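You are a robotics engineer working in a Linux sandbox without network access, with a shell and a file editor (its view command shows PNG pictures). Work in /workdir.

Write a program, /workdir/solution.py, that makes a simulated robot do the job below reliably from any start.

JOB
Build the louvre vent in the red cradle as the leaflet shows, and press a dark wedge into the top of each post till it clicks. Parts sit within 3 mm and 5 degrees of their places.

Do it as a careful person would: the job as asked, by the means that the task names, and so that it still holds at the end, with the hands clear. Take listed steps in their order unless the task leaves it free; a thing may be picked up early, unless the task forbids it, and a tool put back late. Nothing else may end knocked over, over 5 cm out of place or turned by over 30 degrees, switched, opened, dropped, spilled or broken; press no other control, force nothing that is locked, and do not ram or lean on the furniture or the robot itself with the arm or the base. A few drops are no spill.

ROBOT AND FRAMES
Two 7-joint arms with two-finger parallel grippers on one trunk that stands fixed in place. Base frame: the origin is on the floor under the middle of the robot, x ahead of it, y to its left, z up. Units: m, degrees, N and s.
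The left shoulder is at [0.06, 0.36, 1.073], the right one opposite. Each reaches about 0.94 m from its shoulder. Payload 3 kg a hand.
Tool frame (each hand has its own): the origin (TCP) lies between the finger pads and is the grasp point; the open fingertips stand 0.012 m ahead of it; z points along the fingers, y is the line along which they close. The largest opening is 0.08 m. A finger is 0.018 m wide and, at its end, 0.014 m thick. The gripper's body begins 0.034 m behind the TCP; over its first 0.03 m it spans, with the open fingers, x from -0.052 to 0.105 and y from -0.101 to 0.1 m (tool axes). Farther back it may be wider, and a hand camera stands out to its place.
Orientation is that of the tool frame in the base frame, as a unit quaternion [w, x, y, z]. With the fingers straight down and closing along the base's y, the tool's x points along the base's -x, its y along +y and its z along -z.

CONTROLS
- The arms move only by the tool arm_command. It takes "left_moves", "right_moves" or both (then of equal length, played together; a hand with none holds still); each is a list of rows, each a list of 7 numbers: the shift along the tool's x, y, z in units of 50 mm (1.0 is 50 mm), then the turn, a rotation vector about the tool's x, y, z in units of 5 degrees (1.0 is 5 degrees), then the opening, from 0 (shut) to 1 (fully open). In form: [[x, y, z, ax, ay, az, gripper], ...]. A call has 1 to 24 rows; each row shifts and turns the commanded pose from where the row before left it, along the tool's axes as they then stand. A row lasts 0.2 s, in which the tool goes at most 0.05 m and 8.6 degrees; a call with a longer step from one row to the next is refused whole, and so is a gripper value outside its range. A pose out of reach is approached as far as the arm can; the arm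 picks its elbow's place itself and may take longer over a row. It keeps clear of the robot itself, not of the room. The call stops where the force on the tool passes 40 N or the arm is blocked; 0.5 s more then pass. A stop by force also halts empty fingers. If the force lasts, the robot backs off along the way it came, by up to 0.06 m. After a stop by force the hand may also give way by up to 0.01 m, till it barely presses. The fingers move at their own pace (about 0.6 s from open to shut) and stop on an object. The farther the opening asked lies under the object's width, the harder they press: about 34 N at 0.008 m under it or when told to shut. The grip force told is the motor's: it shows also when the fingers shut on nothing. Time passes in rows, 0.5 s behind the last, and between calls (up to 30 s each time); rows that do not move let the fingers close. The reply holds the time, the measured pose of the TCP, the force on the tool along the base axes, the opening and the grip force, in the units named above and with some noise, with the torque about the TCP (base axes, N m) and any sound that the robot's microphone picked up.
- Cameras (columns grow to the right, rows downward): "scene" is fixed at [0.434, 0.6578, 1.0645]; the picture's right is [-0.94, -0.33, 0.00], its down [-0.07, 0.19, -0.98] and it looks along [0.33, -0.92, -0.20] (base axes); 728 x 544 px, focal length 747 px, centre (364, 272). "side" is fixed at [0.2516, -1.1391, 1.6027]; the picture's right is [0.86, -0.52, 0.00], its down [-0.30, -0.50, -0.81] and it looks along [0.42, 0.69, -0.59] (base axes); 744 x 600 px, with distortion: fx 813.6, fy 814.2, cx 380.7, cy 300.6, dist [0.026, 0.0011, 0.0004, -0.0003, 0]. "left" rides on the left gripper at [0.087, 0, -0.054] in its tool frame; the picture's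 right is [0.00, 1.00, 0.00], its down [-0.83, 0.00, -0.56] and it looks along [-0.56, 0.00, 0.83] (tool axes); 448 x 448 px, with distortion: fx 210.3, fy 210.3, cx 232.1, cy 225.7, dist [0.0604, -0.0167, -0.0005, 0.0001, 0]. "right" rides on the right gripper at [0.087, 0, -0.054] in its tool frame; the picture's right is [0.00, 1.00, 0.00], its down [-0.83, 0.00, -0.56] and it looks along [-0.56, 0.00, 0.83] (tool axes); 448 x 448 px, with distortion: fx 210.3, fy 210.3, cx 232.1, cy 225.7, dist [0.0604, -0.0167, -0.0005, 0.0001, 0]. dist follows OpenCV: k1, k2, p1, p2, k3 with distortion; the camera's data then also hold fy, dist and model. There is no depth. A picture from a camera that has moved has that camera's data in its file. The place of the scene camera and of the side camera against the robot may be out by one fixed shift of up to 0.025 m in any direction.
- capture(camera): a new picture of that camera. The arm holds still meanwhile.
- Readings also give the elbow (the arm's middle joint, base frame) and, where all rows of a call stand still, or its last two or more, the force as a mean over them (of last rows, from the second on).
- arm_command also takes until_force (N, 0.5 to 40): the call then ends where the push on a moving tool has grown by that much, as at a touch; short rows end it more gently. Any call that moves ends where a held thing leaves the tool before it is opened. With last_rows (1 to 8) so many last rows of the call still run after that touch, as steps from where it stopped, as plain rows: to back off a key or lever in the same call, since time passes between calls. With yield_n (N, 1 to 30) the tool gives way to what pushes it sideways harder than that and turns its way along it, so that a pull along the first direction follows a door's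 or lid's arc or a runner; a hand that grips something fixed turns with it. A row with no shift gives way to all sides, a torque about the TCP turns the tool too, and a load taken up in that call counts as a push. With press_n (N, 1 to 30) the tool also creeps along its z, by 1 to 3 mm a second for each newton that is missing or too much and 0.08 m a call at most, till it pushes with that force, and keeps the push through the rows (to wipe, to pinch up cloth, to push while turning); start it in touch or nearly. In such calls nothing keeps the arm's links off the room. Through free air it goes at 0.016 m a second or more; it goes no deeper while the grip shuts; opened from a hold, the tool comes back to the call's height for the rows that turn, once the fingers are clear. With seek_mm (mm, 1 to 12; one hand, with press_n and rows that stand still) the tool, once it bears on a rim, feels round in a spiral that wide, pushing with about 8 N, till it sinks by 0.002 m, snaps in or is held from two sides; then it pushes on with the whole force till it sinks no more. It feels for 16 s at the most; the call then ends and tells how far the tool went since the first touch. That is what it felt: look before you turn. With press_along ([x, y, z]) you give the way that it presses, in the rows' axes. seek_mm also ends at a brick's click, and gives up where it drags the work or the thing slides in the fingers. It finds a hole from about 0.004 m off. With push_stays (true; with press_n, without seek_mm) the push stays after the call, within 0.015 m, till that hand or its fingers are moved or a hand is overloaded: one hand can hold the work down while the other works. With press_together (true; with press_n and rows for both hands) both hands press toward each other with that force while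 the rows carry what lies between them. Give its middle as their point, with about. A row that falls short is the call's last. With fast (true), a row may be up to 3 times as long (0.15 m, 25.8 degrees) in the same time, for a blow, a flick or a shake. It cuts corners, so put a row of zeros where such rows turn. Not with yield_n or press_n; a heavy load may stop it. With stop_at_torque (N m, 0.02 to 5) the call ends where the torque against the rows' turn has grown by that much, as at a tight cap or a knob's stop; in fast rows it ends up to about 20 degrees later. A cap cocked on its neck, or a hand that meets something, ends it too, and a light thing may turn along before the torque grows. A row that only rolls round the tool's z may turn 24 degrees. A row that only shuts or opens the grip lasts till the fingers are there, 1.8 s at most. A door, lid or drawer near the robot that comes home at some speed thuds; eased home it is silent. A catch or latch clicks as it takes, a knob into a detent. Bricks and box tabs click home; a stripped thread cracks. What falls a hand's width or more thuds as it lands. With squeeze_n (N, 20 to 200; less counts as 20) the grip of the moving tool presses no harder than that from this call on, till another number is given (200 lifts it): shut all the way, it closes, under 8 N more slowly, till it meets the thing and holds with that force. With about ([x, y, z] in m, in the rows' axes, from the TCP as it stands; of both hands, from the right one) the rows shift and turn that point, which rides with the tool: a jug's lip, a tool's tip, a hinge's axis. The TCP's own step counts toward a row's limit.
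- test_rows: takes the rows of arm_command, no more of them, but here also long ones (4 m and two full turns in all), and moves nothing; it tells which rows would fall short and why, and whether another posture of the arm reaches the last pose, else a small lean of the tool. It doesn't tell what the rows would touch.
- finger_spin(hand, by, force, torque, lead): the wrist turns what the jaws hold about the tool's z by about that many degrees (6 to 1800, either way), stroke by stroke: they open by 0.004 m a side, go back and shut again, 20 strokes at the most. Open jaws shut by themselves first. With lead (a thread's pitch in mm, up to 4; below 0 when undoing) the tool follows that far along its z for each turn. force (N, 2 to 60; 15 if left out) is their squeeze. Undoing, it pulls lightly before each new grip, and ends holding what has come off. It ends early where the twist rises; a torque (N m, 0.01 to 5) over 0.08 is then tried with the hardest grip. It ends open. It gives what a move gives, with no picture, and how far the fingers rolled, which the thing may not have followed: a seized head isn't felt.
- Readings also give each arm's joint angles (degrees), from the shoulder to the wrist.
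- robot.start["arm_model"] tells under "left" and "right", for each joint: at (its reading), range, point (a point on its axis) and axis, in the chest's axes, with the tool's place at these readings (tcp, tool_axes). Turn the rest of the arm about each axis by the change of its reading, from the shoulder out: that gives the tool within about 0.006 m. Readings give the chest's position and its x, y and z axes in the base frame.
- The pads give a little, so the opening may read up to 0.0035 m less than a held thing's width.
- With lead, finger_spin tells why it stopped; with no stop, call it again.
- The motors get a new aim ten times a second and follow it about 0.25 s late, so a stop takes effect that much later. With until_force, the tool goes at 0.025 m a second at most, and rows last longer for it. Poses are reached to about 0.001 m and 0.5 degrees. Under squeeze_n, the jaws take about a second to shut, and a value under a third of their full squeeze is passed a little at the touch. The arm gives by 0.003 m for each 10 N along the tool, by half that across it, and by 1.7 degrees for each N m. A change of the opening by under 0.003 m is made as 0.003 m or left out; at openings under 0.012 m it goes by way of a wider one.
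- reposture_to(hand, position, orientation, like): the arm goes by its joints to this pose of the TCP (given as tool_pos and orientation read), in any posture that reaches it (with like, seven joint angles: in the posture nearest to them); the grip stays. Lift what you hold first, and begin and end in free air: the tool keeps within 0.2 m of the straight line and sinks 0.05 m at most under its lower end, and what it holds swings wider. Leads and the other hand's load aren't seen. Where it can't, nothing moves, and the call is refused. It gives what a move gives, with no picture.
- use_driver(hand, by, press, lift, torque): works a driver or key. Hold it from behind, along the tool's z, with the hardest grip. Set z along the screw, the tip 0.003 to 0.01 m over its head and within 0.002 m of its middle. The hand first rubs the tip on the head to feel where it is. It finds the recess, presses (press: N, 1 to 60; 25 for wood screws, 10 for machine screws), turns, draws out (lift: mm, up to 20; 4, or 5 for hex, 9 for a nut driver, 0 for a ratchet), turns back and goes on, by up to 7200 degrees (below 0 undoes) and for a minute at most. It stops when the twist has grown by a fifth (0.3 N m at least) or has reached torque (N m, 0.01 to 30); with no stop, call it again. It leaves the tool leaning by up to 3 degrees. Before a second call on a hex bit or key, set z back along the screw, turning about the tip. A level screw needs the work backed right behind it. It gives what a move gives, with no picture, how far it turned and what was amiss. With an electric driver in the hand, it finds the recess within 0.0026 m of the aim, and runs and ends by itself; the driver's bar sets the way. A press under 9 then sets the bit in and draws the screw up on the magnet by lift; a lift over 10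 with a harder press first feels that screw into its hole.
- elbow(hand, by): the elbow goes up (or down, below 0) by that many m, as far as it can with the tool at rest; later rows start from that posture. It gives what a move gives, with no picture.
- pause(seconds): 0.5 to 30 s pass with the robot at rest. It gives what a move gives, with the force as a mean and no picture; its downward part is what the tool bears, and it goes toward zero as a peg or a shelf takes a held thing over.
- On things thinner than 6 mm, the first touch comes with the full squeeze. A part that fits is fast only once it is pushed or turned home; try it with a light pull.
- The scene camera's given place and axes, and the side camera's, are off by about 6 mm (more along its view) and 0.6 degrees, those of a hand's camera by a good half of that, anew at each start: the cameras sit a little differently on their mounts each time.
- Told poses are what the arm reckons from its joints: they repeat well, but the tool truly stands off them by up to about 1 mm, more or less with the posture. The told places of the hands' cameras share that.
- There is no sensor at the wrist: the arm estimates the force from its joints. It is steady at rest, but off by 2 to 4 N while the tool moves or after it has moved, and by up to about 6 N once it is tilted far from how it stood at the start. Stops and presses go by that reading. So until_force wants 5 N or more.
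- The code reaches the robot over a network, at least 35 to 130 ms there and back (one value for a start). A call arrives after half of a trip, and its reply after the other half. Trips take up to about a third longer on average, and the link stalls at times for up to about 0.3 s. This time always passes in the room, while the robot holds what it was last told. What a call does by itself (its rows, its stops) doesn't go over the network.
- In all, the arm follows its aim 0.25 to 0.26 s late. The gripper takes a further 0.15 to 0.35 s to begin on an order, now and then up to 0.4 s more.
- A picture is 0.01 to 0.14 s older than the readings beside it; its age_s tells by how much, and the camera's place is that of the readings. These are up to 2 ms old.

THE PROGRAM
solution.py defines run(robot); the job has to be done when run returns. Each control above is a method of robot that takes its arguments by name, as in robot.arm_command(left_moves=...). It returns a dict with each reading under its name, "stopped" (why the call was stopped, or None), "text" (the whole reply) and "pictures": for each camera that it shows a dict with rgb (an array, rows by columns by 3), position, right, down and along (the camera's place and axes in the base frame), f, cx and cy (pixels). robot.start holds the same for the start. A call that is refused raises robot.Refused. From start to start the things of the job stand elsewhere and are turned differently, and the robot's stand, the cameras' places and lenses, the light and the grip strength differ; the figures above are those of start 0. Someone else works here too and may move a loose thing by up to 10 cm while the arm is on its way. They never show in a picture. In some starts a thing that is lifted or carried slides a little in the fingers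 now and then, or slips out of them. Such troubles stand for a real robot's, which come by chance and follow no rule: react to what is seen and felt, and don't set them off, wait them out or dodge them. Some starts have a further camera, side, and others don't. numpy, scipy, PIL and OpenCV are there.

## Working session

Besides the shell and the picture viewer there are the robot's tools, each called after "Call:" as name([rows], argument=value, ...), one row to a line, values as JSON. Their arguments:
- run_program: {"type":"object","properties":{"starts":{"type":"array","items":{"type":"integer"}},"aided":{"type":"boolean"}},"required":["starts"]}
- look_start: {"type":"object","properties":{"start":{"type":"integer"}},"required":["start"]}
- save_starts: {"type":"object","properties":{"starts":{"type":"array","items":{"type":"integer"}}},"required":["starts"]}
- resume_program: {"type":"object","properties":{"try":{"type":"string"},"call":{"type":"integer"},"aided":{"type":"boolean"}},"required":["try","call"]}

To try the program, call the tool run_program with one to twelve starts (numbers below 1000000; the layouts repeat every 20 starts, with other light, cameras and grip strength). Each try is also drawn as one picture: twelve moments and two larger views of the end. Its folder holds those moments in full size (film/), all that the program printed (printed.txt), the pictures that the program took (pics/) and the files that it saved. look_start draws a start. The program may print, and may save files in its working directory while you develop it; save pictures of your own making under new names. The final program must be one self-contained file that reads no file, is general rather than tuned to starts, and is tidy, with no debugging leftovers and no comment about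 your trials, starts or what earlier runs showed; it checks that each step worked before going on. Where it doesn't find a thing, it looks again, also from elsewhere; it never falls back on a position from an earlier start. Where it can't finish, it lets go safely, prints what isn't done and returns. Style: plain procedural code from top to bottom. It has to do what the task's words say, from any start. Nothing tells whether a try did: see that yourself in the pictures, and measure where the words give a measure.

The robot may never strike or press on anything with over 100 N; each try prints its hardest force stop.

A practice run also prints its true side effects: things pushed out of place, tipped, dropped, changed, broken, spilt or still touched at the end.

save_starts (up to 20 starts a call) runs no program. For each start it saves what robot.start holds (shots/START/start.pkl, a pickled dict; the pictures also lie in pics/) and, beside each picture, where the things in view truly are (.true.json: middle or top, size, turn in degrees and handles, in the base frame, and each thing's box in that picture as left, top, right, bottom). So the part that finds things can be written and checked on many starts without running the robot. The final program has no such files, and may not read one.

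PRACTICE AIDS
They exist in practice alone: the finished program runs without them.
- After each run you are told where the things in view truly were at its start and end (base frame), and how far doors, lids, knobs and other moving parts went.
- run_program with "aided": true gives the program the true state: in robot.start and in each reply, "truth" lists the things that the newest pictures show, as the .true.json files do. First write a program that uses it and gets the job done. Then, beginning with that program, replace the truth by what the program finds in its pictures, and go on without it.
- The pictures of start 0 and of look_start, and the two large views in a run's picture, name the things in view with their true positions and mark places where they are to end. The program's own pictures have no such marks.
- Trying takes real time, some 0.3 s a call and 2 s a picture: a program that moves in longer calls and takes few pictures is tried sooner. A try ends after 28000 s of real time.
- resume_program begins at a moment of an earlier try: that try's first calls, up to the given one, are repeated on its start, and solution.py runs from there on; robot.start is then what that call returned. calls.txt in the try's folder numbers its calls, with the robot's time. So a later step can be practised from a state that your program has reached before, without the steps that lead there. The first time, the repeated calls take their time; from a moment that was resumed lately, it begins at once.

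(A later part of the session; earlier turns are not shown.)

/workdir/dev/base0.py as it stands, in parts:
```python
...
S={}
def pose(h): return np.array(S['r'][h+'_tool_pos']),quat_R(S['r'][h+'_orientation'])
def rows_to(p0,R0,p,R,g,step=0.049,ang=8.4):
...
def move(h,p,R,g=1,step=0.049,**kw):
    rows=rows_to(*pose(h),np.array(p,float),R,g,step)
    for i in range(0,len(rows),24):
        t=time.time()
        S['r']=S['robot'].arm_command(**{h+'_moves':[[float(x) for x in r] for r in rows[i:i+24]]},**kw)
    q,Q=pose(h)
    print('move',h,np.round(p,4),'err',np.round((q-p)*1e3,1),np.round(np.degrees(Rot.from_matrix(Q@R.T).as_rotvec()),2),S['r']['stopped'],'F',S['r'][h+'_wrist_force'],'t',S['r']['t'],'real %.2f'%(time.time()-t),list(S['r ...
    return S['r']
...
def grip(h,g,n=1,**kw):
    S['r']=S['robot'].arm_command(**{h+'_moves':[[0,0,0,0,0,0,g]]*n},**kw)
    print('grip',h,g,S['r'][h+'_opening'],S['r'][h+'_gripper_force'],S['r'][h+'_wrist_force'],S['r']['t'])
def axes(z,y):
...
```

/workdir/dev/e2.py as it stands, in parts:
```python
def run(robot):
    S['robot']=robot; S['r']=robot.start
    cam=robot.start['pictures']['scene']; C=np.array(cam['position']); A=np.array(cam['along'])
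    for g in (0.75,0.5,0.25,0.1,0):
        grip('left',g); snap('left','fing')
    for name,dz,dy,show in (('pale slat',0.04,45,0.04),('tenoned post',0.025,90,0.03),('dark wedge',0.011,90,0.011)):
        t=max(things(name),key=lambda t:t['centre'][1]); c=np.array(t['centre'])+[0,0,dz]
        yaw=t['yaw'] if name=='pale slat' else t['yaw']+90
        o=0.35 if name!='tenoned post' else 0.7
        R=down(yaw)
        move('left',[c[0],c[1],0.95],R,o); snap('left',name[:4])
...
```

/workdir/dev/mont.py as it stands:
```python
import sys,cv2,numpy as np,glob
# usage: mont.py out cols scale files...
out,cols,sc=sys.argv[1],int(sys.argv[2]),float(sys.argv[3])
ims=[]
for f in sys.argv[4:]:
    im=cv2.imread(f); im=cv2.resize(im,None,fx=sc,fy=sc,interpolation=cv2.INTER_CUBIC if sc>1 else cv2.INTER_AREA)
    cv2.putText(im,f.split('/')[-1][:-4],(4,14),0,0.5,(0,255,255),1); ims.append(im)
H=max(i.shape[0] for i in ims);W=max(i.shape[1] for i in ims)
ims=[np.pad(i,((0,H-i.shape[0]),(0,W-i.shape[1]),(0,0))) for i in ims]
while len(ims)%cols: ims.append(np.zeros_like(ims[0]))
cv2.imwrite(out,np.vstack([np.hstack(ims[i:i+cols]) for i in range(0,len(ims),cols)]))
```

View /workdir/pics/a.png

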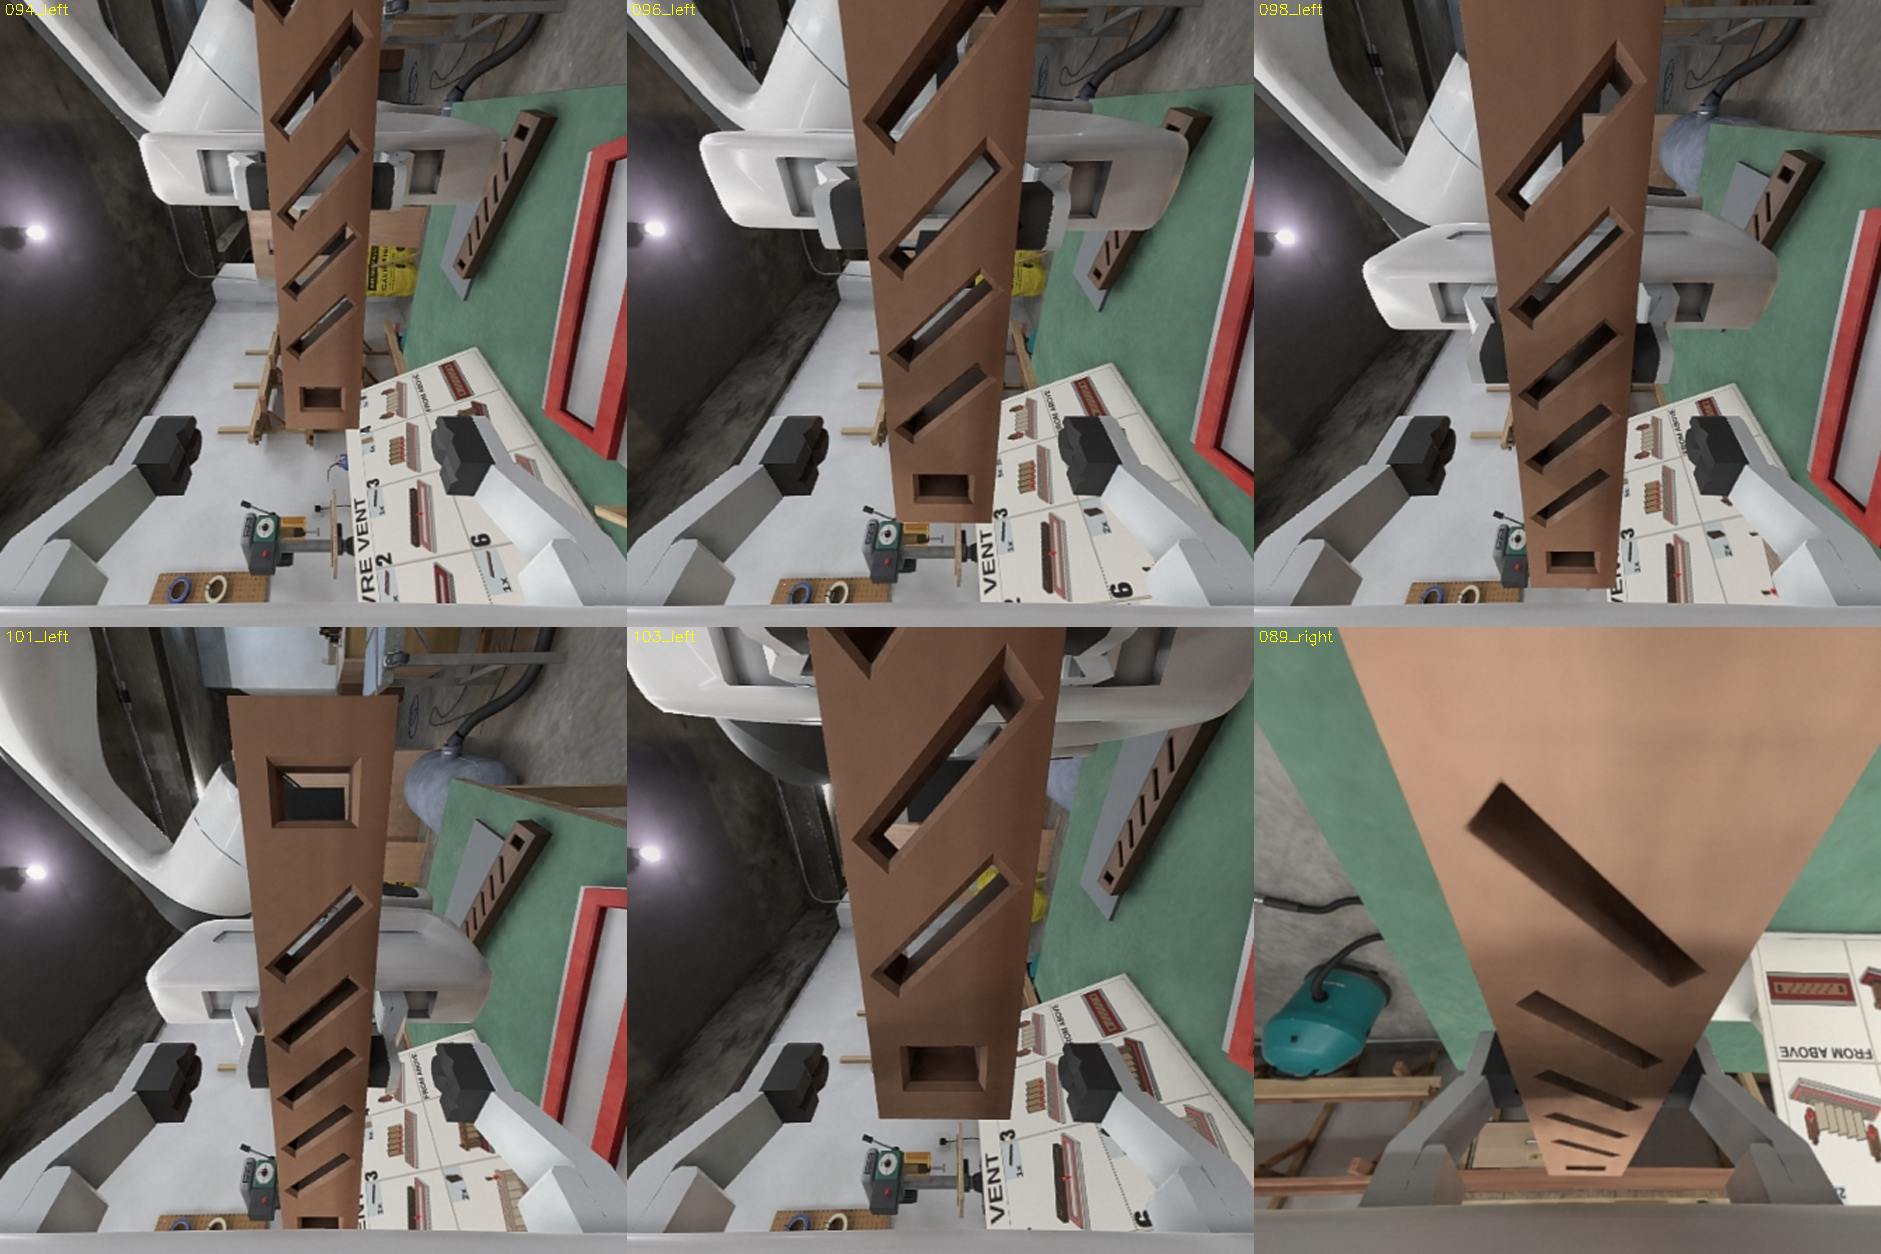

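View /workdir/pics/b.png

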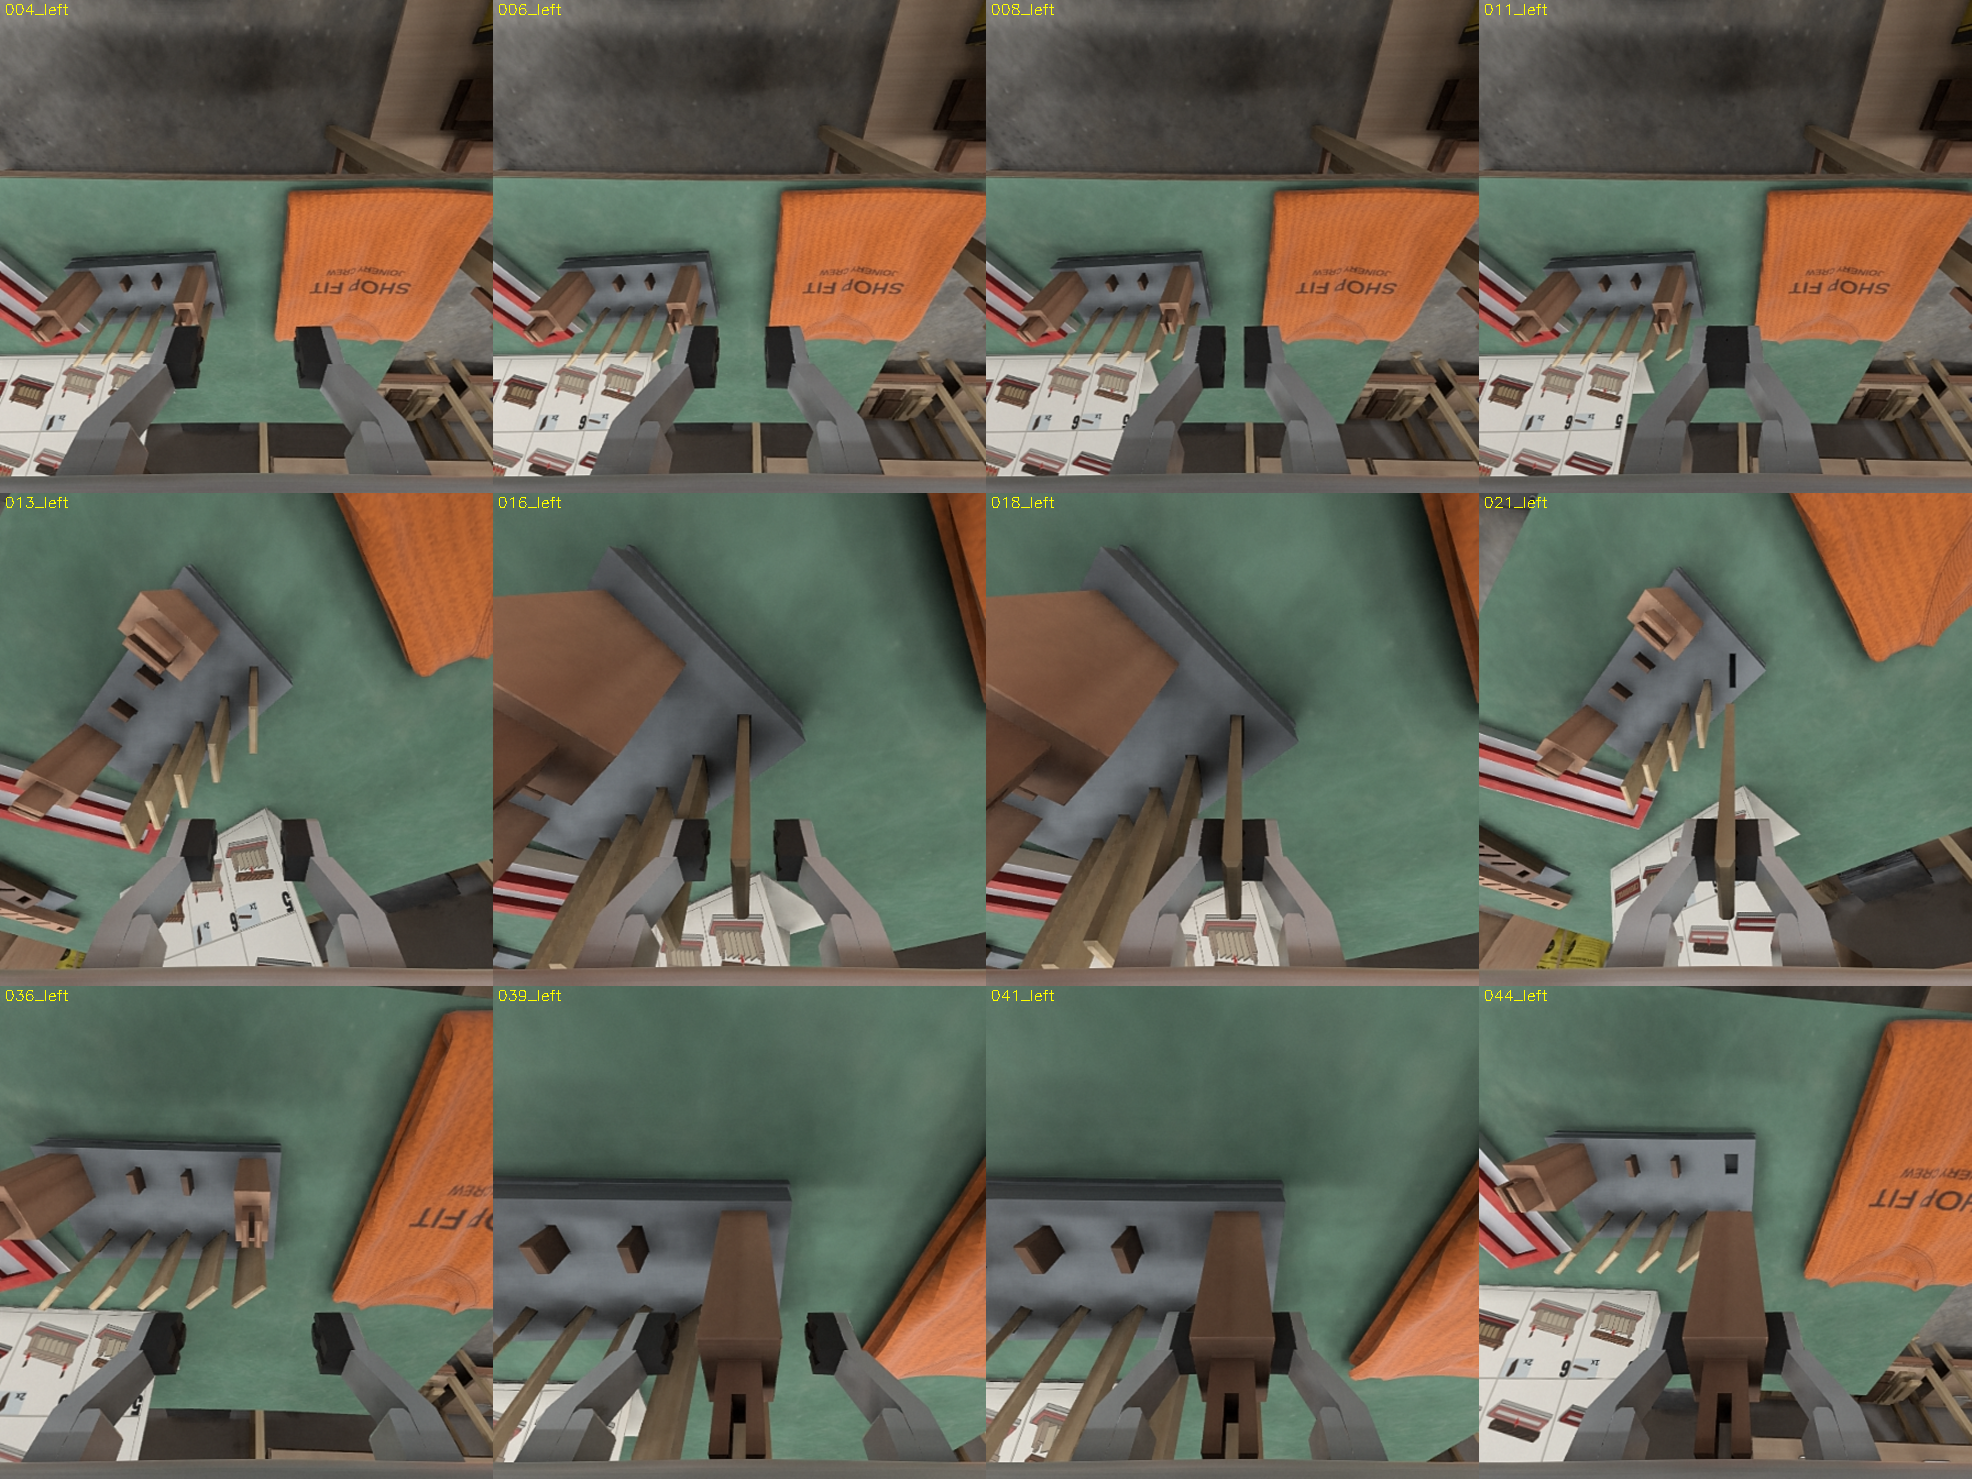

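```bash
cd /workdir; cat > dev/meas.py <<'E'
"""offline: parametric edge fit to measure the parts"""
import numpy as np, cv2, pickle, glob, sys
from scipy.spatial.transform import Rotation as Rot
from scipy.ndimage import map_coordinates
def T_(p=(0,0,0),w=(0,0,0)):
    T=np.eye(4);T[:3,:3]=Rot.from_rotvec(w).as_matrix();T[:3,3]=p;return T
def Tz(p,yaw): return T_(p,(0,0,np.radians(yaw)))
def app(T,P): return P@T[:3,:3].T+T[:3,3]
def ring(a,b,z,c=(0,0),yaw=0):
    P=app(Tz((*c,z),yaw),np.array([[a,b,0],[-a,b,0],[-a,-b,0],[a,-b,0]])/2)
    return [(P[i],P[(i+1)%4]) for i in range(4)]
def ups(a,b,z0,z1,c=(0,0)):
    return [(np.array([c[0]+i*a/2,c[1]+j*b/2,z0]),np.array([c[0]+i*a/2,c[1]+j*b/2,z1])) for i in(-1,1) for j in(-1,1)]
def box(a,b,z0,z1,c=(0,0)): return (np.array([c[0],c[1],(z0+z1)/2]),np.array([a,b,z1-z0])/2)
def load(f):
    d=pickle.load(open(f,'rb')); (h,c),=d['pictures'].items()
    T=np.eye(4);T[:3,:3]=Rot.from_matrix(np.c_[c['right'],c['down'],c['along']]).as_matrix();T[:3,3]=c['position']
    v=dict(h=h,T=T,c=c,im=c['rgb'].astype(np.float32),d=d,f=f)
    if h in('left','right'):
        q=d[h+'_orientation'];tool=np.eye(4);tool[:3,:3]=Rot.from_quat(q[1:]+q[:1]).as_matrix();tool[:3,3]=d[h+'_tool_pos'];v['tool']=tool;v['open']=d[h+'_opening']
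    return v
def proj(c,Tc,P):
    Q=(P-Tc[:3,3])@Tc[:3,:3];z=np.maximum(Q[:,2],1e-3);x=Q[:,0]/z;y=Q[:,1]/z
    k1,k2,p1,p2,k3=c.get('dist',np.zeros(5));r=np.minimum(x*x+y*y,3);s=1+k1*r+k2*r*r
    return np.c_[c['f']*(x*s+2*p1*x*y+p2*(r+2*x*x))+c['cx'],c.get('fy',c['f'])*(y*s+p1*(r+2*y*y)+2*p2*x*y)+c['cy']]+PIX,Q[:,2]
PIX=-0.5
def hidden(C,P,solids,shrink=0.0004):
    out=np.zeros(len(P),bool)
    for T,(c,h) in solids:
        o=(C-T[:3,3])@T[:3,:3]-c;d=(P-C)@T[:3,:3];d[np.abs(d)<1e-9]=1e-9;h=h-shrink
        a=(-h-o)/d;b=(h-o)/d;t0=np.minimum(a,b).max(1);t1=np.maximum(a,b).min(1)
        out|=(t0<t1)&(t0<1)&(t1>0)
    return out
def finger_solids(v):
    if 'tool' not in v: return []
    o=v['open']/2
    return [(v['tool'],b) for s in(-1,1) for b in (box(.024,.018,-.01,.013,(0,s*(o+.007))),box(.028,.03,-.04,-.008,(0,s*(o+.016))))]+[(v['tool'],box(.07,.2,-.1,-.031))]
def search(im,px,n,R):
    s=np.arange(-R-1,R+1.01,0.5);t=np.c_[-n[:,1],n[:,0]]
    prof=0
    for k in(-1,0,1):
        g=px[:,None]+s[None,:,None]*n[:,None]+k*t[:,None]
        prof=prof+cv2.remap(im,g[...,0].astype(np.float32),g[...,1].astype(np.float32),cv2.INTER_CUBIC,borderMode=cv2.BORDER_REPLICATE)/3
    G=np.linalg.norm(prof[:,2:]-prof[:,:-2],axis=2);s=s[1:-1]
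    pk=(G[:,1:-1]>=G[:,2:])&(G[:,1:-1]>G[:,:-2])
    sc=G[:,1:-1]*pk*np.exp(-0.5*(s[1:-1]/R)**2);i=sc.argmax(1)+1;k=np.arange(len(px))
    a,b,c=G[k,i-1],G[k,i],G[k,i+1]
    return s[i]+0.25*(a-c)/np.minimum(a-2*b+c,-1e-6),b*(sc.max(1)>0)
def fit(views,x0,sig,scene,Rs=(7,5,3,2,1.5,1.5),show=None,thr=8):
    """scene(x,view)->(Tcam,[(T,edges,boxes)])"""
    keys=list(x0);x=dict(x0);free=[k for k in keys if sig.get(k,0)>0]
    for R in Rs:
        obs=[]
        for v in views:
            Tc,bodies=scene(x,v);E=np.concatenate([app(T,np.array(e)) for T,e,_ in bodies if len(e)])
            a,za=proj(v['c'],Tc,E[:,0]);b,zb=proj(v['c'],Tc,E[:,1])
            n=np.clip((np.linalg.norm(a-b,axis=1)/3).astype(int),1,60);idx=np.repeat(np.arange(len(E)),n);u=np.concatenate([(np.arange(k)+1)/(k+1) for k in n])
            P=E[idx,0]+(E[idx,1]-E[idx,0])*u[:,None];px,z=proj(v['c'],Tc,P);t=proj(v['c'],Tc,P+(E[idx,1]-E[idx,0])*1e-3)[0]-px
            t/=np.linalg.norm(t,axis=1)[:,None]+1e-12;nn=np.c_[-t[:,1],t[:,0]];H,W=v['im'].shape[:2]
            ok=(z>0.02)&(px>4).all(1)&(px[:,0]<W-4)&(px[:,1]<H-4)&~hidden(Tc[:3,3],P,[(T,b) for T,_,bs in bodies for b in bs]+([] if v.get('nof') else finger_solids(v)))
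            idx,u,px,nn=idx[ok],u[ok],px[ok],nn[ok]
            if len(u)==0: obs.append(None);continue
            d,g=search(cv2.GaussianBlur(v['im'],(0,0),0.6),px,nn,R);ok=g>thr
            obs.append((idx[ok],u[ok],(px+d[:,None]*nn)[ok],nn[ok],np.minimum(g[ok]/30,1)))
        def res(x):
            r=[]
            for v,o in zip(views,obs):
                if o is None: continue
                Tc,bodies=scene(x,v);E=np.concatenate([app(T,np.array(e)) for T,e,_ in bodies if len(e)]);idx,u,m,nn,w=o
                r.append(((proj(v['c'],Tc,E[idx,0]+(E[idx,1]-E[idx,0])*u[:,None])[0]-m)*nn).sum(1))
            return np.concatenate(r)
        w0=np.concatenate([o[4] for o in obs if o is not None]);r=res(x)
        J=np.array([(res({**x,k:x[k]+sig[k]*1e-3})-r)/1e-3 for k in free]).T
        e=np.array([(x[k]-x0[k])/sig[k] for k in free]);dx=np.zeros(len(free))
        for it in range(8):
            rr=r+J@dx;w=w0/(1+(rr/(0.3*R))**2)**2/0.5**2/5
            A=J.T@(J*w[:,None])+np.eye(len(free));dx=np.linalg.solve(A,-J.T@(w*r)-e)
        for k,d in zip(free,dx): x[k]+=d*sig[k]
    print('n',len(r),'med',np.median(np.abs(rr)).round(3))
    sd=dict(zip(free,np.sqrt(np.diag(np.linalg.inv(A)))*np.array([sig[k] for k in free])))
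    if show:
        ims=[]
        for v,o in zip(views,obs):
            im=cv2.resize(v['c']['rgb'][...,::-1],None,fx=3,fy=3,interpolation=cv2.INTER_CUBIC)
            if o is not None:
                Tc,bodies=scene(x,v);E=np.concatenate([app(T,np.array(e)) for T,e,_ in bodies if len(e)]);idx,u,m,nn,w=o
                for p in proj(v['c'],Tc,E[idx,0]+(E[idx,1]-E[idx,0])*u[:,None])[0]: cv2.circle(im,tuple(np.round((p+.5)*3-.5).astype(int)),1,(0,255,255),-1)
            ims.append(im)
        for i,im in enumerate(ims): cv2.imwrite(f'{show}{i}.png',im)
    return x,sd
def p6(x,n): return T_([x[n+k] for k in('_x','_y','_z')],[x[n+k] for k in('_a','_b','_c')])
def add6(x,sig,n,s):
    for k,ss in zip('xyzabc',s): x[n+'_'+k]=0.;sig[n+'_'+k]=ss
def cradle(x):
    L,W,h,H=x['cL'],x['cW'],x['ch'],x['cH'];fl,fw,pl,pw=x['cfl'],x['cfw'],x['cpl'],x['cpw']
    e=ring(L,W,h)[::2]+ring(fl,fw,H)+ring(fl,fw,h)[::2]+ring(pl,pw,h)+ring(pl+2*x['cc'],pw+2*x['cc'],H)+ring(pl,pw,H-x['ccd'])+ups(L,W,0,h)
    return e,[box(L,W,0,h)]+[box(fl,(fw-pw)/2,h,H-.003,(0,s*(fw+pw)/4)) for s in(-1,1)]+[box((fl-pl)/2,fw,h,H-.003,(s*(fl+pl)/4,0)) for s in(-1,1)]+[box(fl,.015,h,H,(0,s*(fw-.015)/2)) for s in(-1,1)]
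def rail(x,n,under=False):
    L,W,H=x[n+'L'],x[n+'W'],x[n+'H'];e=ring(L,W,H)+ring(L,W,0)+ups(L,W,0,H)
    z=0 if under else H;u='u' if under else ''
    for i in range(-2,3): e+=ring(x[n+u+'sl'],x[n+u+'sw'],z,(i*x[n+'p'],0),x[n+'ang'])
    for s in(-1,1): e+=ring(x[n+u+'ml'],x[n+u+'mw'],z,(s*x[n+'m'],0))
    return e,[box(L,W,0,H)]
def post(x):
    a,b,t0,t1,H=x['pa'],x['pb'],x['pt0'],x['pt1'],x['pH'];ta,tb,k=x['pta'],x['ptb'],x['pk']
    e=ring(a,b,t0)+ring(a,b,t1)+ups(a,b,t0,t1)+ups(ta,tb,0,t0)+ring(ta-.0008,tb-.0008,.0004)+ups(x['pua'],x['pub'],t1,H)+ring(x['pua']-.0008,x['pub']-.0008,H-.0004)[1::2]+ups(k,x['pub'],x['pkz'],H)+ring(k,x['pub'],x['pkz'])[::2]
    return e,[box(a,b,t0,t1),box(ta,tb,0.001,t0),box(x['pua'],x['pub'],t1,x['pkz'])]+[box((x['pua']-k)/2,x['pub'],t1,H-.001,(s*(x['pua']+k)/4,0)) for s in(-1,1)]
def slat(x): return ring(.04-.0008,.0052,.1096)+ring(.0392,.0052,.0004)+ups(.04,.006,0.001,.109),[box(.04,.006,0.0005,.1095)]
def wedge(x): return ring(x['wt'],x['ww'],x['wH'])+ups(x['wt'],x['ww'],0.012,x['wH']),[box(x['wt'],x['ww'],0,x['wH'])]
def rack(x): return ring(x['kL'],x['kW'],x['kH'])+ups(x['kL'],x['kW'],0,x['kH']),[box(x['kL'],x['kW'],0,x['kH'])]
def report(x,sd,skip='V'):
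    print(' '.join('%s=%.2f(%.2f)'%(k,x[k]*(1 if 'ang' in k else 1e3),sd[k]*(1 if 'ang' in k else 1e3)) for k in sd if not k.startswith(skip)))
E
cat > dev/m1.py <<'E'
from meas import *
vs=[load(f) for f in sorted(glob.glob('../runs/002_start4/snap*right*.pkl'))]
for v in vs: 
    M=np.linalg.inv(v['tool'])@v['T']; print(M[:3,3].round(4),M[:3,2].round(4))
x=dict(cL=.31,cW=.12,ch=.018,cH=.03,cfl=.31,cfw=.086,cpl=.272,cpw=.046,cc=.003,ccd=.003,
 bL=.27,bW=.044,bH=.026,bp=.032,bang=45.,bsl=.044,bsw=.009,bm=.112,bml=.02,bmw=.028,
 tL=.27,tW=.044,tH=.02,tp=.032,tang=45.,tsl=.042,tsw=.008,tm=.112,tml=.018,tmw=.026)
sig={k:(.003 if 'ang' not in k else 2) for k in x}
for k in 'cL cW cH bL bW bH tL tW tH'.split(): sig[k]=.0001
for n in 'CBT': add6(x,sig,n,[.003,.003,.0002,0,0,.02])
add6(x,sig,'cam',[.004]*3+[.007]*3)
for i,v in enumerate(vs): v['i']=i;add6(x,sig,f'V{i}',[.0003]*3+[0,0,0])
def scene(x,v):
    return v['T']@p6(x,'cam')@p6(x,f"V{v['i']}"),[(Tz((.714,-.189,.74),179)@p6(x,'C'),*cradle(x)),(Tz((.778,-.429,.749),-2)@p6(x,'B'),*rail(x,'b')),(Tz((.719,-.537,.749),-175)@p6(x,'T'),*rail(x,'t'))]
x,sd=fit(vs,x,sig,scene,Rs=(8,7,5,4,3,2,1.5,1.5),show='../pics/f');report(x,sd,'Q')
E
cd dev; time python3 m1.py; cd ..; python3 dev/mont.py pics/a.png 2 0.7 pics/f2.png pics/f4.png pics/f5.png pics/f6.png
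```

```text
Traceback (most recent call last):
  File "/workdir/dev/m1.py", line 2, in <module>
    vs=[load(f) for f in sorted(glob.glob('../runs/002_start4/snap*right*.pkl'))]
        ~~~~^^^
  File "/workdir/dev/meas.py", line 20, in load
    q=d[h+'_orientation'];tool=np.eye(4);tool[:3,:3]=Rot.from_quat(q[1:]+q[:1]).as_matrix();tool[:3,3]=d[h+'_tool_pos'];v['tool']=tool;v['open']=d[h+'_opening']
      ~^^^^^^^^^^^^^^^^^^
KeyError: 'right_orientation'

real	0m0.379s
user	0m0.435s
sys	0m0.063s
[ WARN:0@0.007] global loadsave.cpp:275 findDecoder imread_('pics/f2.png'): can't open/read file: check file path/integrity
Traceback (most recent call last):
  File "/workdir/dev/mont.py", line 6, in <module>
    im=cv2.imread(f); im=cv2.resize(im,None,fx=sc,fy=sc,interpolation=cv2.INTER_CUBIC if sc>1 else cv2.INTER_AREA)
                         ~~~~~~~~~~^^^^^^^^^^^^^^^^^^^^^^^^^^^^^^^^^^^^^^^^^^^^^^^^^^^^^^^^^^^^^^^^^^^^^^^^^^^^^^^
cv2.error: OpenCV(4.12.0) /io/opencv/modules/imgproc/src/resize.cpp:4208: error: (-215:Assertion failed) !ssize.empty() in function 'resize'
```

View /workdir/pics/a.png

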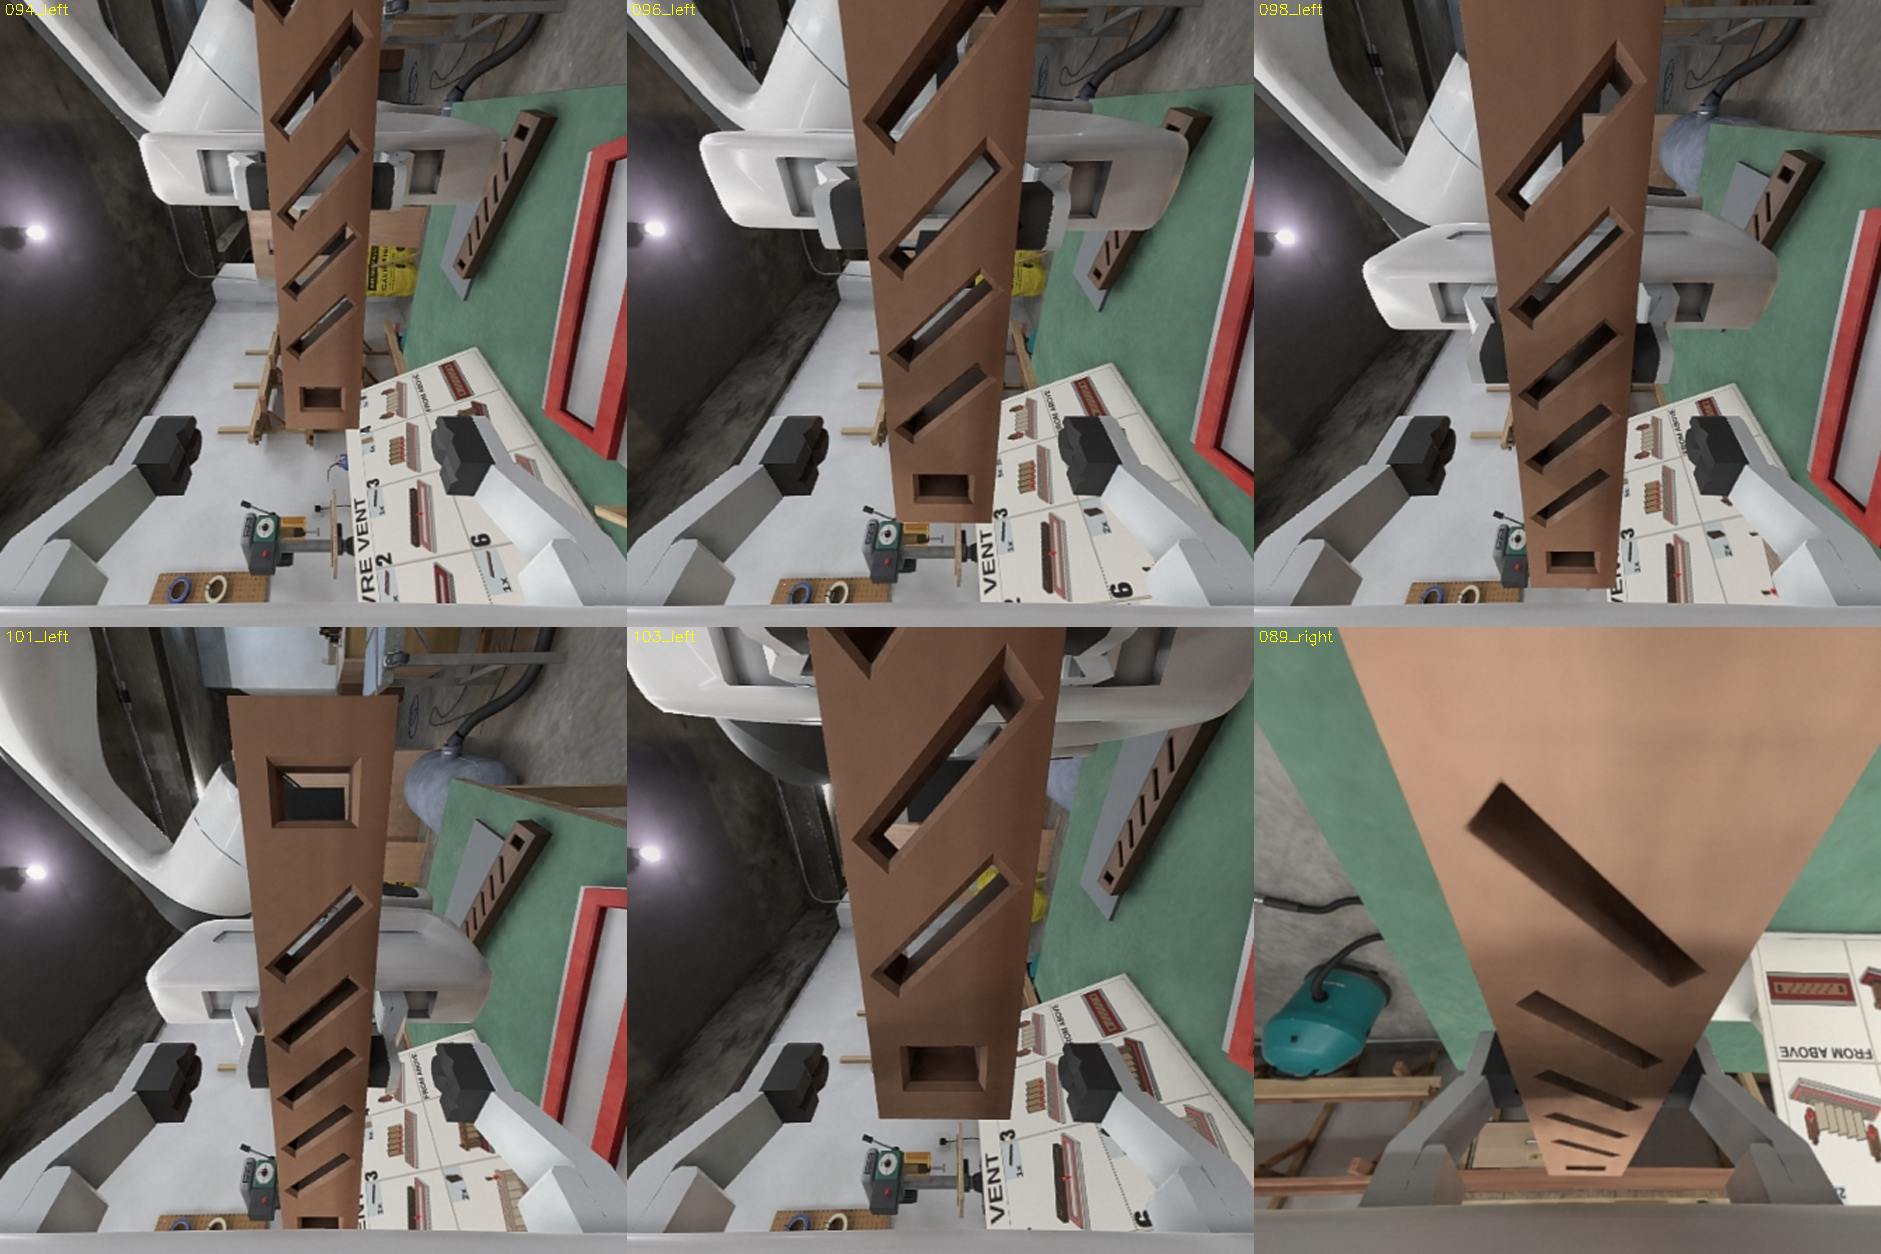

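```bash
cd /workdir/dev; python3 - <<'E'
from meas import *
Ms=[]
for f in sorted(glob.glob('../runs/003_start0/snap*.pkl')):
    v=load(f)
    if 'tool' in v: Ms.append(np.linalg.inv(v['tool'])@v['T'])
Ms=np.array(Ms);print(np.median(Ms,0).round(5),Ms.std(0).round(5))
E
python3 - <<'E'
s=open('meas.py').read()
s=s.replace("    if h in('left','right'):\n","    if h in('left','right') and h+'_opening' not in d: v['tool']=T@np.linalg.inv(MOUNT);v['open']=.08\n    elif h in('left','right'):\n")
s=s.replace("def load(f)","MOUNT=np.array([[0,-.8269,-.5623,.0868],[1,0,0,0],[0,-.5623,.8269,-.054],[0,0,0,1]])\ndef load(f)")
open('meas.py','w').write(s)
s=open('m1.py').read()
s=s.replace("for v in vs: \n    M=np.linalg.inv(v['tool'])@v['T']; print(M[:3,3].round(4),M[:3,2].round(4))\n","")
open('m1.py','w').write(s)
E
time python3 m1.py; cd ..; python3 dev/mont.py pics/a.png 2 0.7 pics/f2.png pics/f4.png pics/f5.png pics/f6.png
```

```text
[[ 5.0000e-04 -8.2713e-01 -5.6202e-01  8.7100e-02]
 [ 1.0000e+00 -6.0000e-05  1.0000e-03  0.0000e+00]
 [-9.0000e-04 -5.6202e-01  8.2713e-01 -5.3460e-02]
 [ 0.0000e+00  0.0000e+00  0.0000e+00  1.0000e+00]] [[0.00075 0.00057 0.00084 0.0003 ]
 [0.      0.00093 0.00121 0.00036]
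 [0.00133 0.00084 0.00057 0.00041]
 [0.      0.      0.      0.     ]]
n 6173 med 0.13
cL=310.00(0.10) cW=119.94(0.09) ch=19.84(0.18) cH=29.95(0.10) cfl=307.63(0.50) cfw=84.23(0.14) cpl=272.21(0.40) cpw=45.07(0.12) cc=-1.46(0.10) ccd=9.43(0.22) bL=270.02(0.10) bW=43.95(0.08) bH=25.91(0.08) bp=33.74(0.06) bang=45.25(0.32) bsl=42.63(0.35) bsw=6.43(0.14) bm=113.12(0.15) bml=15.76(0.29) bmw=24.48(0.39) tL=270.02(0.10) tW=44.02(0.06) tH=20.01(0.09) tp=34.07(0.03) tang=44.96(0.12) tsl=40.60(0.14) tsw=6.63(0.04) tm=113.16(0.10) tml=14.34(0.09) tmw=22.33(0.13) C_x=-0.33(0.25) C_y=-1.96(0.20) C_z=-0.21(0.16) C_c=3.31(1.23) B_x=0.48(0.18) B_y=2.04(0.20) B_z=0.09(0.14) B_c=-0.25(1.38) T_x=-1.50(0.20) T_y=-1.62(0.18) T_z=0.12(0.15) T_c=11.37(1.25) cam_x=0.06(0.22) cam_y=0.44(0.18) cam_z=-0.88(0.20) cam_a=2.72(0.51) cam_b=-0.46(0.82) cam_c=1.04(0.97) V0_x=0.04(0.18) V0_y=0.21(0.21) V0_z=-0.32(0.20) V1_x=0.02(0.18) V1_y=0.05(0.20) V1_z=-0.07(0.25) V2_x=-0.20(0.24) V2_y=-0.06(0.18) V2_z=-0.18(0.21) V3_x=0.11(0.17) V3_y=0.16(0.15) V3_z=0.44(0.15) V4_x=0.23(0.17) V4_y=-0.05(0.15) V4_z=0.07(0.15) V5_x=-0.11(0.18) V5_y=-0.11(0.17) V5_z=-0.30(0.19) V6_x=0.01(0.19) V6_y=0.14(0.20) V6_z=0.32(0.18) V7_x=-0.11(0.20) V7_y=-0.35(0.16) V7_z=0.05(0.16)
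real	0m4.111s
user	0m5.082s
sys	0m0.108s
```

```bash
cd /workdir; python3 - <<'E'
import cv2,numpy as np
def crop(f,x0,y0,x1,y1,s): return cv2.resize(cv2.imread(f)[y0:y1,x0:x1],None,fx=s,fy=s,interpolation=cv2.INTER_CUBIC)
a=crop('runs/002_start4/pics/007_right.png',15,105,135,245,5)
b=crop('runs/002_start4/pics/014_right.png',190,180,310,320,5)
c=crop('runs/002_start4/pics/011_right.png',220,170,340,310,5)
cv2.imwrite('pics/a.png',np.hstack([a,b,c]))
E
```

```text
(no output)
```

View /workdir/pics/a.png

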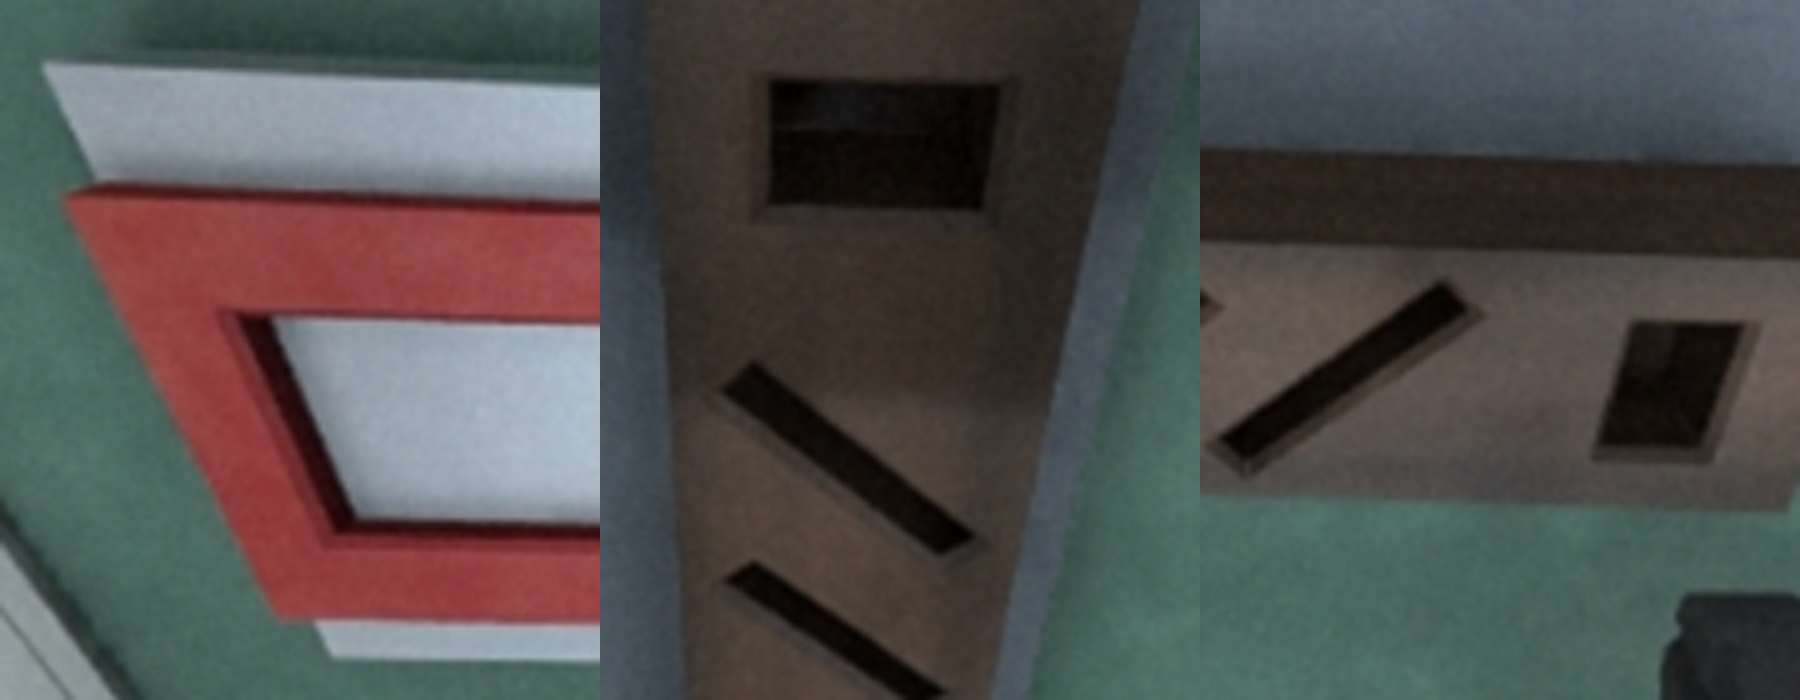

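```bash
cd /workdir/dev; python3 - <<'E'
s=open('meas.py').read()
s=s.replace("+ring(pl+2*x['cc'],pw+2*x['cc'],H)","")
s=s.replace("z=0 if under else H;u='u' if under else ''","z=0 if under else H-x.get(n+'c',0);u='u' if under else ''")
s=s.replace("    return e,[box(L,W,0,H)]\ndef post","    return e,[box(L,W,0,H-x.get(n+'c',0))]+[box(L,.003,0,H,(0,s*(W/2-.0015))) for s in(-1,1)]+[box(.003,W,0,H,(s*(L/2-.0015),0)) for s in(-1,1)]\ndef post")
open('meas.py','w').write(s)
s=open('m1.py').read()
s=s.replace("cc=.003,ccd=.003","ccd=.002,bc=.002").replace("ch=.018","ch=.02").replace("cfl=.31,cfw=.086","cfl=.308,cfw=.084").replace("cpw=.046","cpw=.045").replace("bp=.032,bang=45.,bsl=.044,bsw=.009,bm=.112,bml=.02,bmw=.028","bp=.034,bang=45.,bsl=.041,bsw=.007,bm=.113,bml=.015,bmw=.023").replace("tp=.032,tang=45.,tsl=.042,tsw=.008,tm=.112,tml=.018,tmw=.026","tp=.034,tang=45.,tsl=.041,tsw=.007,tm=.113,tml=.015,tmw=.023").replace("'Q'","'V'")
open('m1.py','w').write(s)
E
python3 m1.py
cat > m2.py <<'E'
from meas import *
vs=[load(f) for f in sorted(glob.glob('../runs/002_start4/snap*left*.pkl'))]
x=dict(kL=.24,kW=.14,kH=.029,kp=.044,ks=.04,kpx=.09,kpy=-.04,kwx=.025,pa=.026,pb=.044,pt0=.017,pt1=.096,pH=.121,pta=.014,ptb=.022,pua=.014,pub=.022,pk=.005,pkz=.095,wt=.007,ww=.02,wH=.032)
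sig={k:.002 for k in x}
for k in 'kL kW pa pb pH pta ptb'.split(): sig[k]=.0001
for k in 'kH wH wt ww'.split(): sig[k]=.0005
x['sz']=.009;x['pz']=.012;x['wz']=.017
for k in('sz','pz','wz'): sig[k]=.0005
add6(x,sig,'K',[.003,.003,.0002,0,0,.02])
add6(x,sig,'cam',[.004]*3+[.007]*3)
for i,v in enumerate(vs): v['i']=i;add6(x,sig,f'V{i}',[.0003]*3+[0,0,0])
def scene(x,v):
    K=Tz((.715,.177,.74),-91)@p6(x,'K')
    return v['T']@p6(x,'cam')@p6(x,f"V{v['i']}"),[(K,*rack(x))]+[(K@Tz((i*x['kp'],x['ks'],x['sz']),45),*slat(x)) for i in range(-2,3)]+[(K@Tz((i*x['kpx'],x['kpy'],x['pz']),0),*post(x)) for i in(-1,1)]+[(K@Tz((i*x['kwx'],x['kpy'],x['wz']),0),*wedge(x)) for i in(-1,1)]
x,sd=fit(vs,x,sig,scene,Rs=(7,6,5,4,3,2,1.5,1.5),show='../pics/f');report(x,sd)
E
python3 m2.py; cd ..; python3 -c "
import cv2,numpy as np
cv2.imwrite('pics/a.png',np.hstack([cv2.imread('pics/f0.png')[400:1000,600:1300],cv2.imread('pics/f5.png')[50:650,650:1300],cv2.imread('pics/f1.png')[450:1050,400:900]]))"
```

```text
n 5707 med 0.115
cL=310.00(0.10) cW=119.93(0.09) ch=19.82(0.19) cH=29.95(0.10) cfl=307.43(0.51) cfw=84.19(0.15) cpl=272.75(0.40) cpw=45.06(0.12) ccd=9.65(0.23) bc=1.17(0.10) bL=270.01(0.10) bW=43.95(0.08) bH=25.94(0.08) bp=34.05(0.05) bang=44.99(0.25) bsl=39.99(0.36) bsw=6.05(0.09) bm=113.23(0.12) bml=14.37(0.21) bmw=21.82(0.28) tL=270.02(0.10) tW=44.03(0.06) tH=20.00(0.09) tp=34.09(0.03) tang=44.96(0.12) tsl=40.61(0.14) tsw=6.63(0.04) tm=113.22(0.10) tml=14.35(0.09) tmw=22.33(0.13) C_x=-0.42(0.25) C_y=-1.85(0.19) C_z=-0.18(0.16) C_c=0.61(1.16) B_x=0.60(0.18) B_y=1.74(0.19) B_z=0.12(0.14) B_c=-3.07(1.28) T_x=-1.41(0.20) T_y=-1.52(0.18) T_z=0.06(0.15) T_c=8.57(1.17) cam_x=0.25(0.21) cam_y=0.41(0.18) cam_z=-0.90(0.19) cam_a=2.93(0.49) cam_b=-2.22(0.77) cam_c=3.22(0.90)
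n 4083 med 0.161
kL=239.99(0.10) kW=139.99(0.10) kH=29.16(0.29) kp=44.13(0.07) ks=38.24(0.22) kpx=90.38(0.14) kpy=-41.95(0.14) kwx=25.05(0.12) pa=26.04(0.08) pb=44.04(0.08) pt0=17.87(0.29) pt1=97.77(0.20) pH=120.98(0.10) pta=14.00(0.10) ptb=22.00(0.10) pua=4.76(0.12) pub=22.11(0.24) pk=13.74(0.29) pkz=95.00(2.00) wt=6.39(0.21) ww=19.67(0.31) wH=32.21(0.39) sz=8.51(0.28) pz=11.76(0.29) wz=17.21(0.39) K_x=-0.20(0.25) K_y=2.60(0.28) K_z=-0.06(0.19) K_c=3.97(1.84) cam_x=-4.17(0.37) cam_y=0.75(0.34) cam_z=-0.43(0.39) cam_a=6.32(1.14) cam_b=-4.75(1.41) cam_c=2.45(1.35)
```

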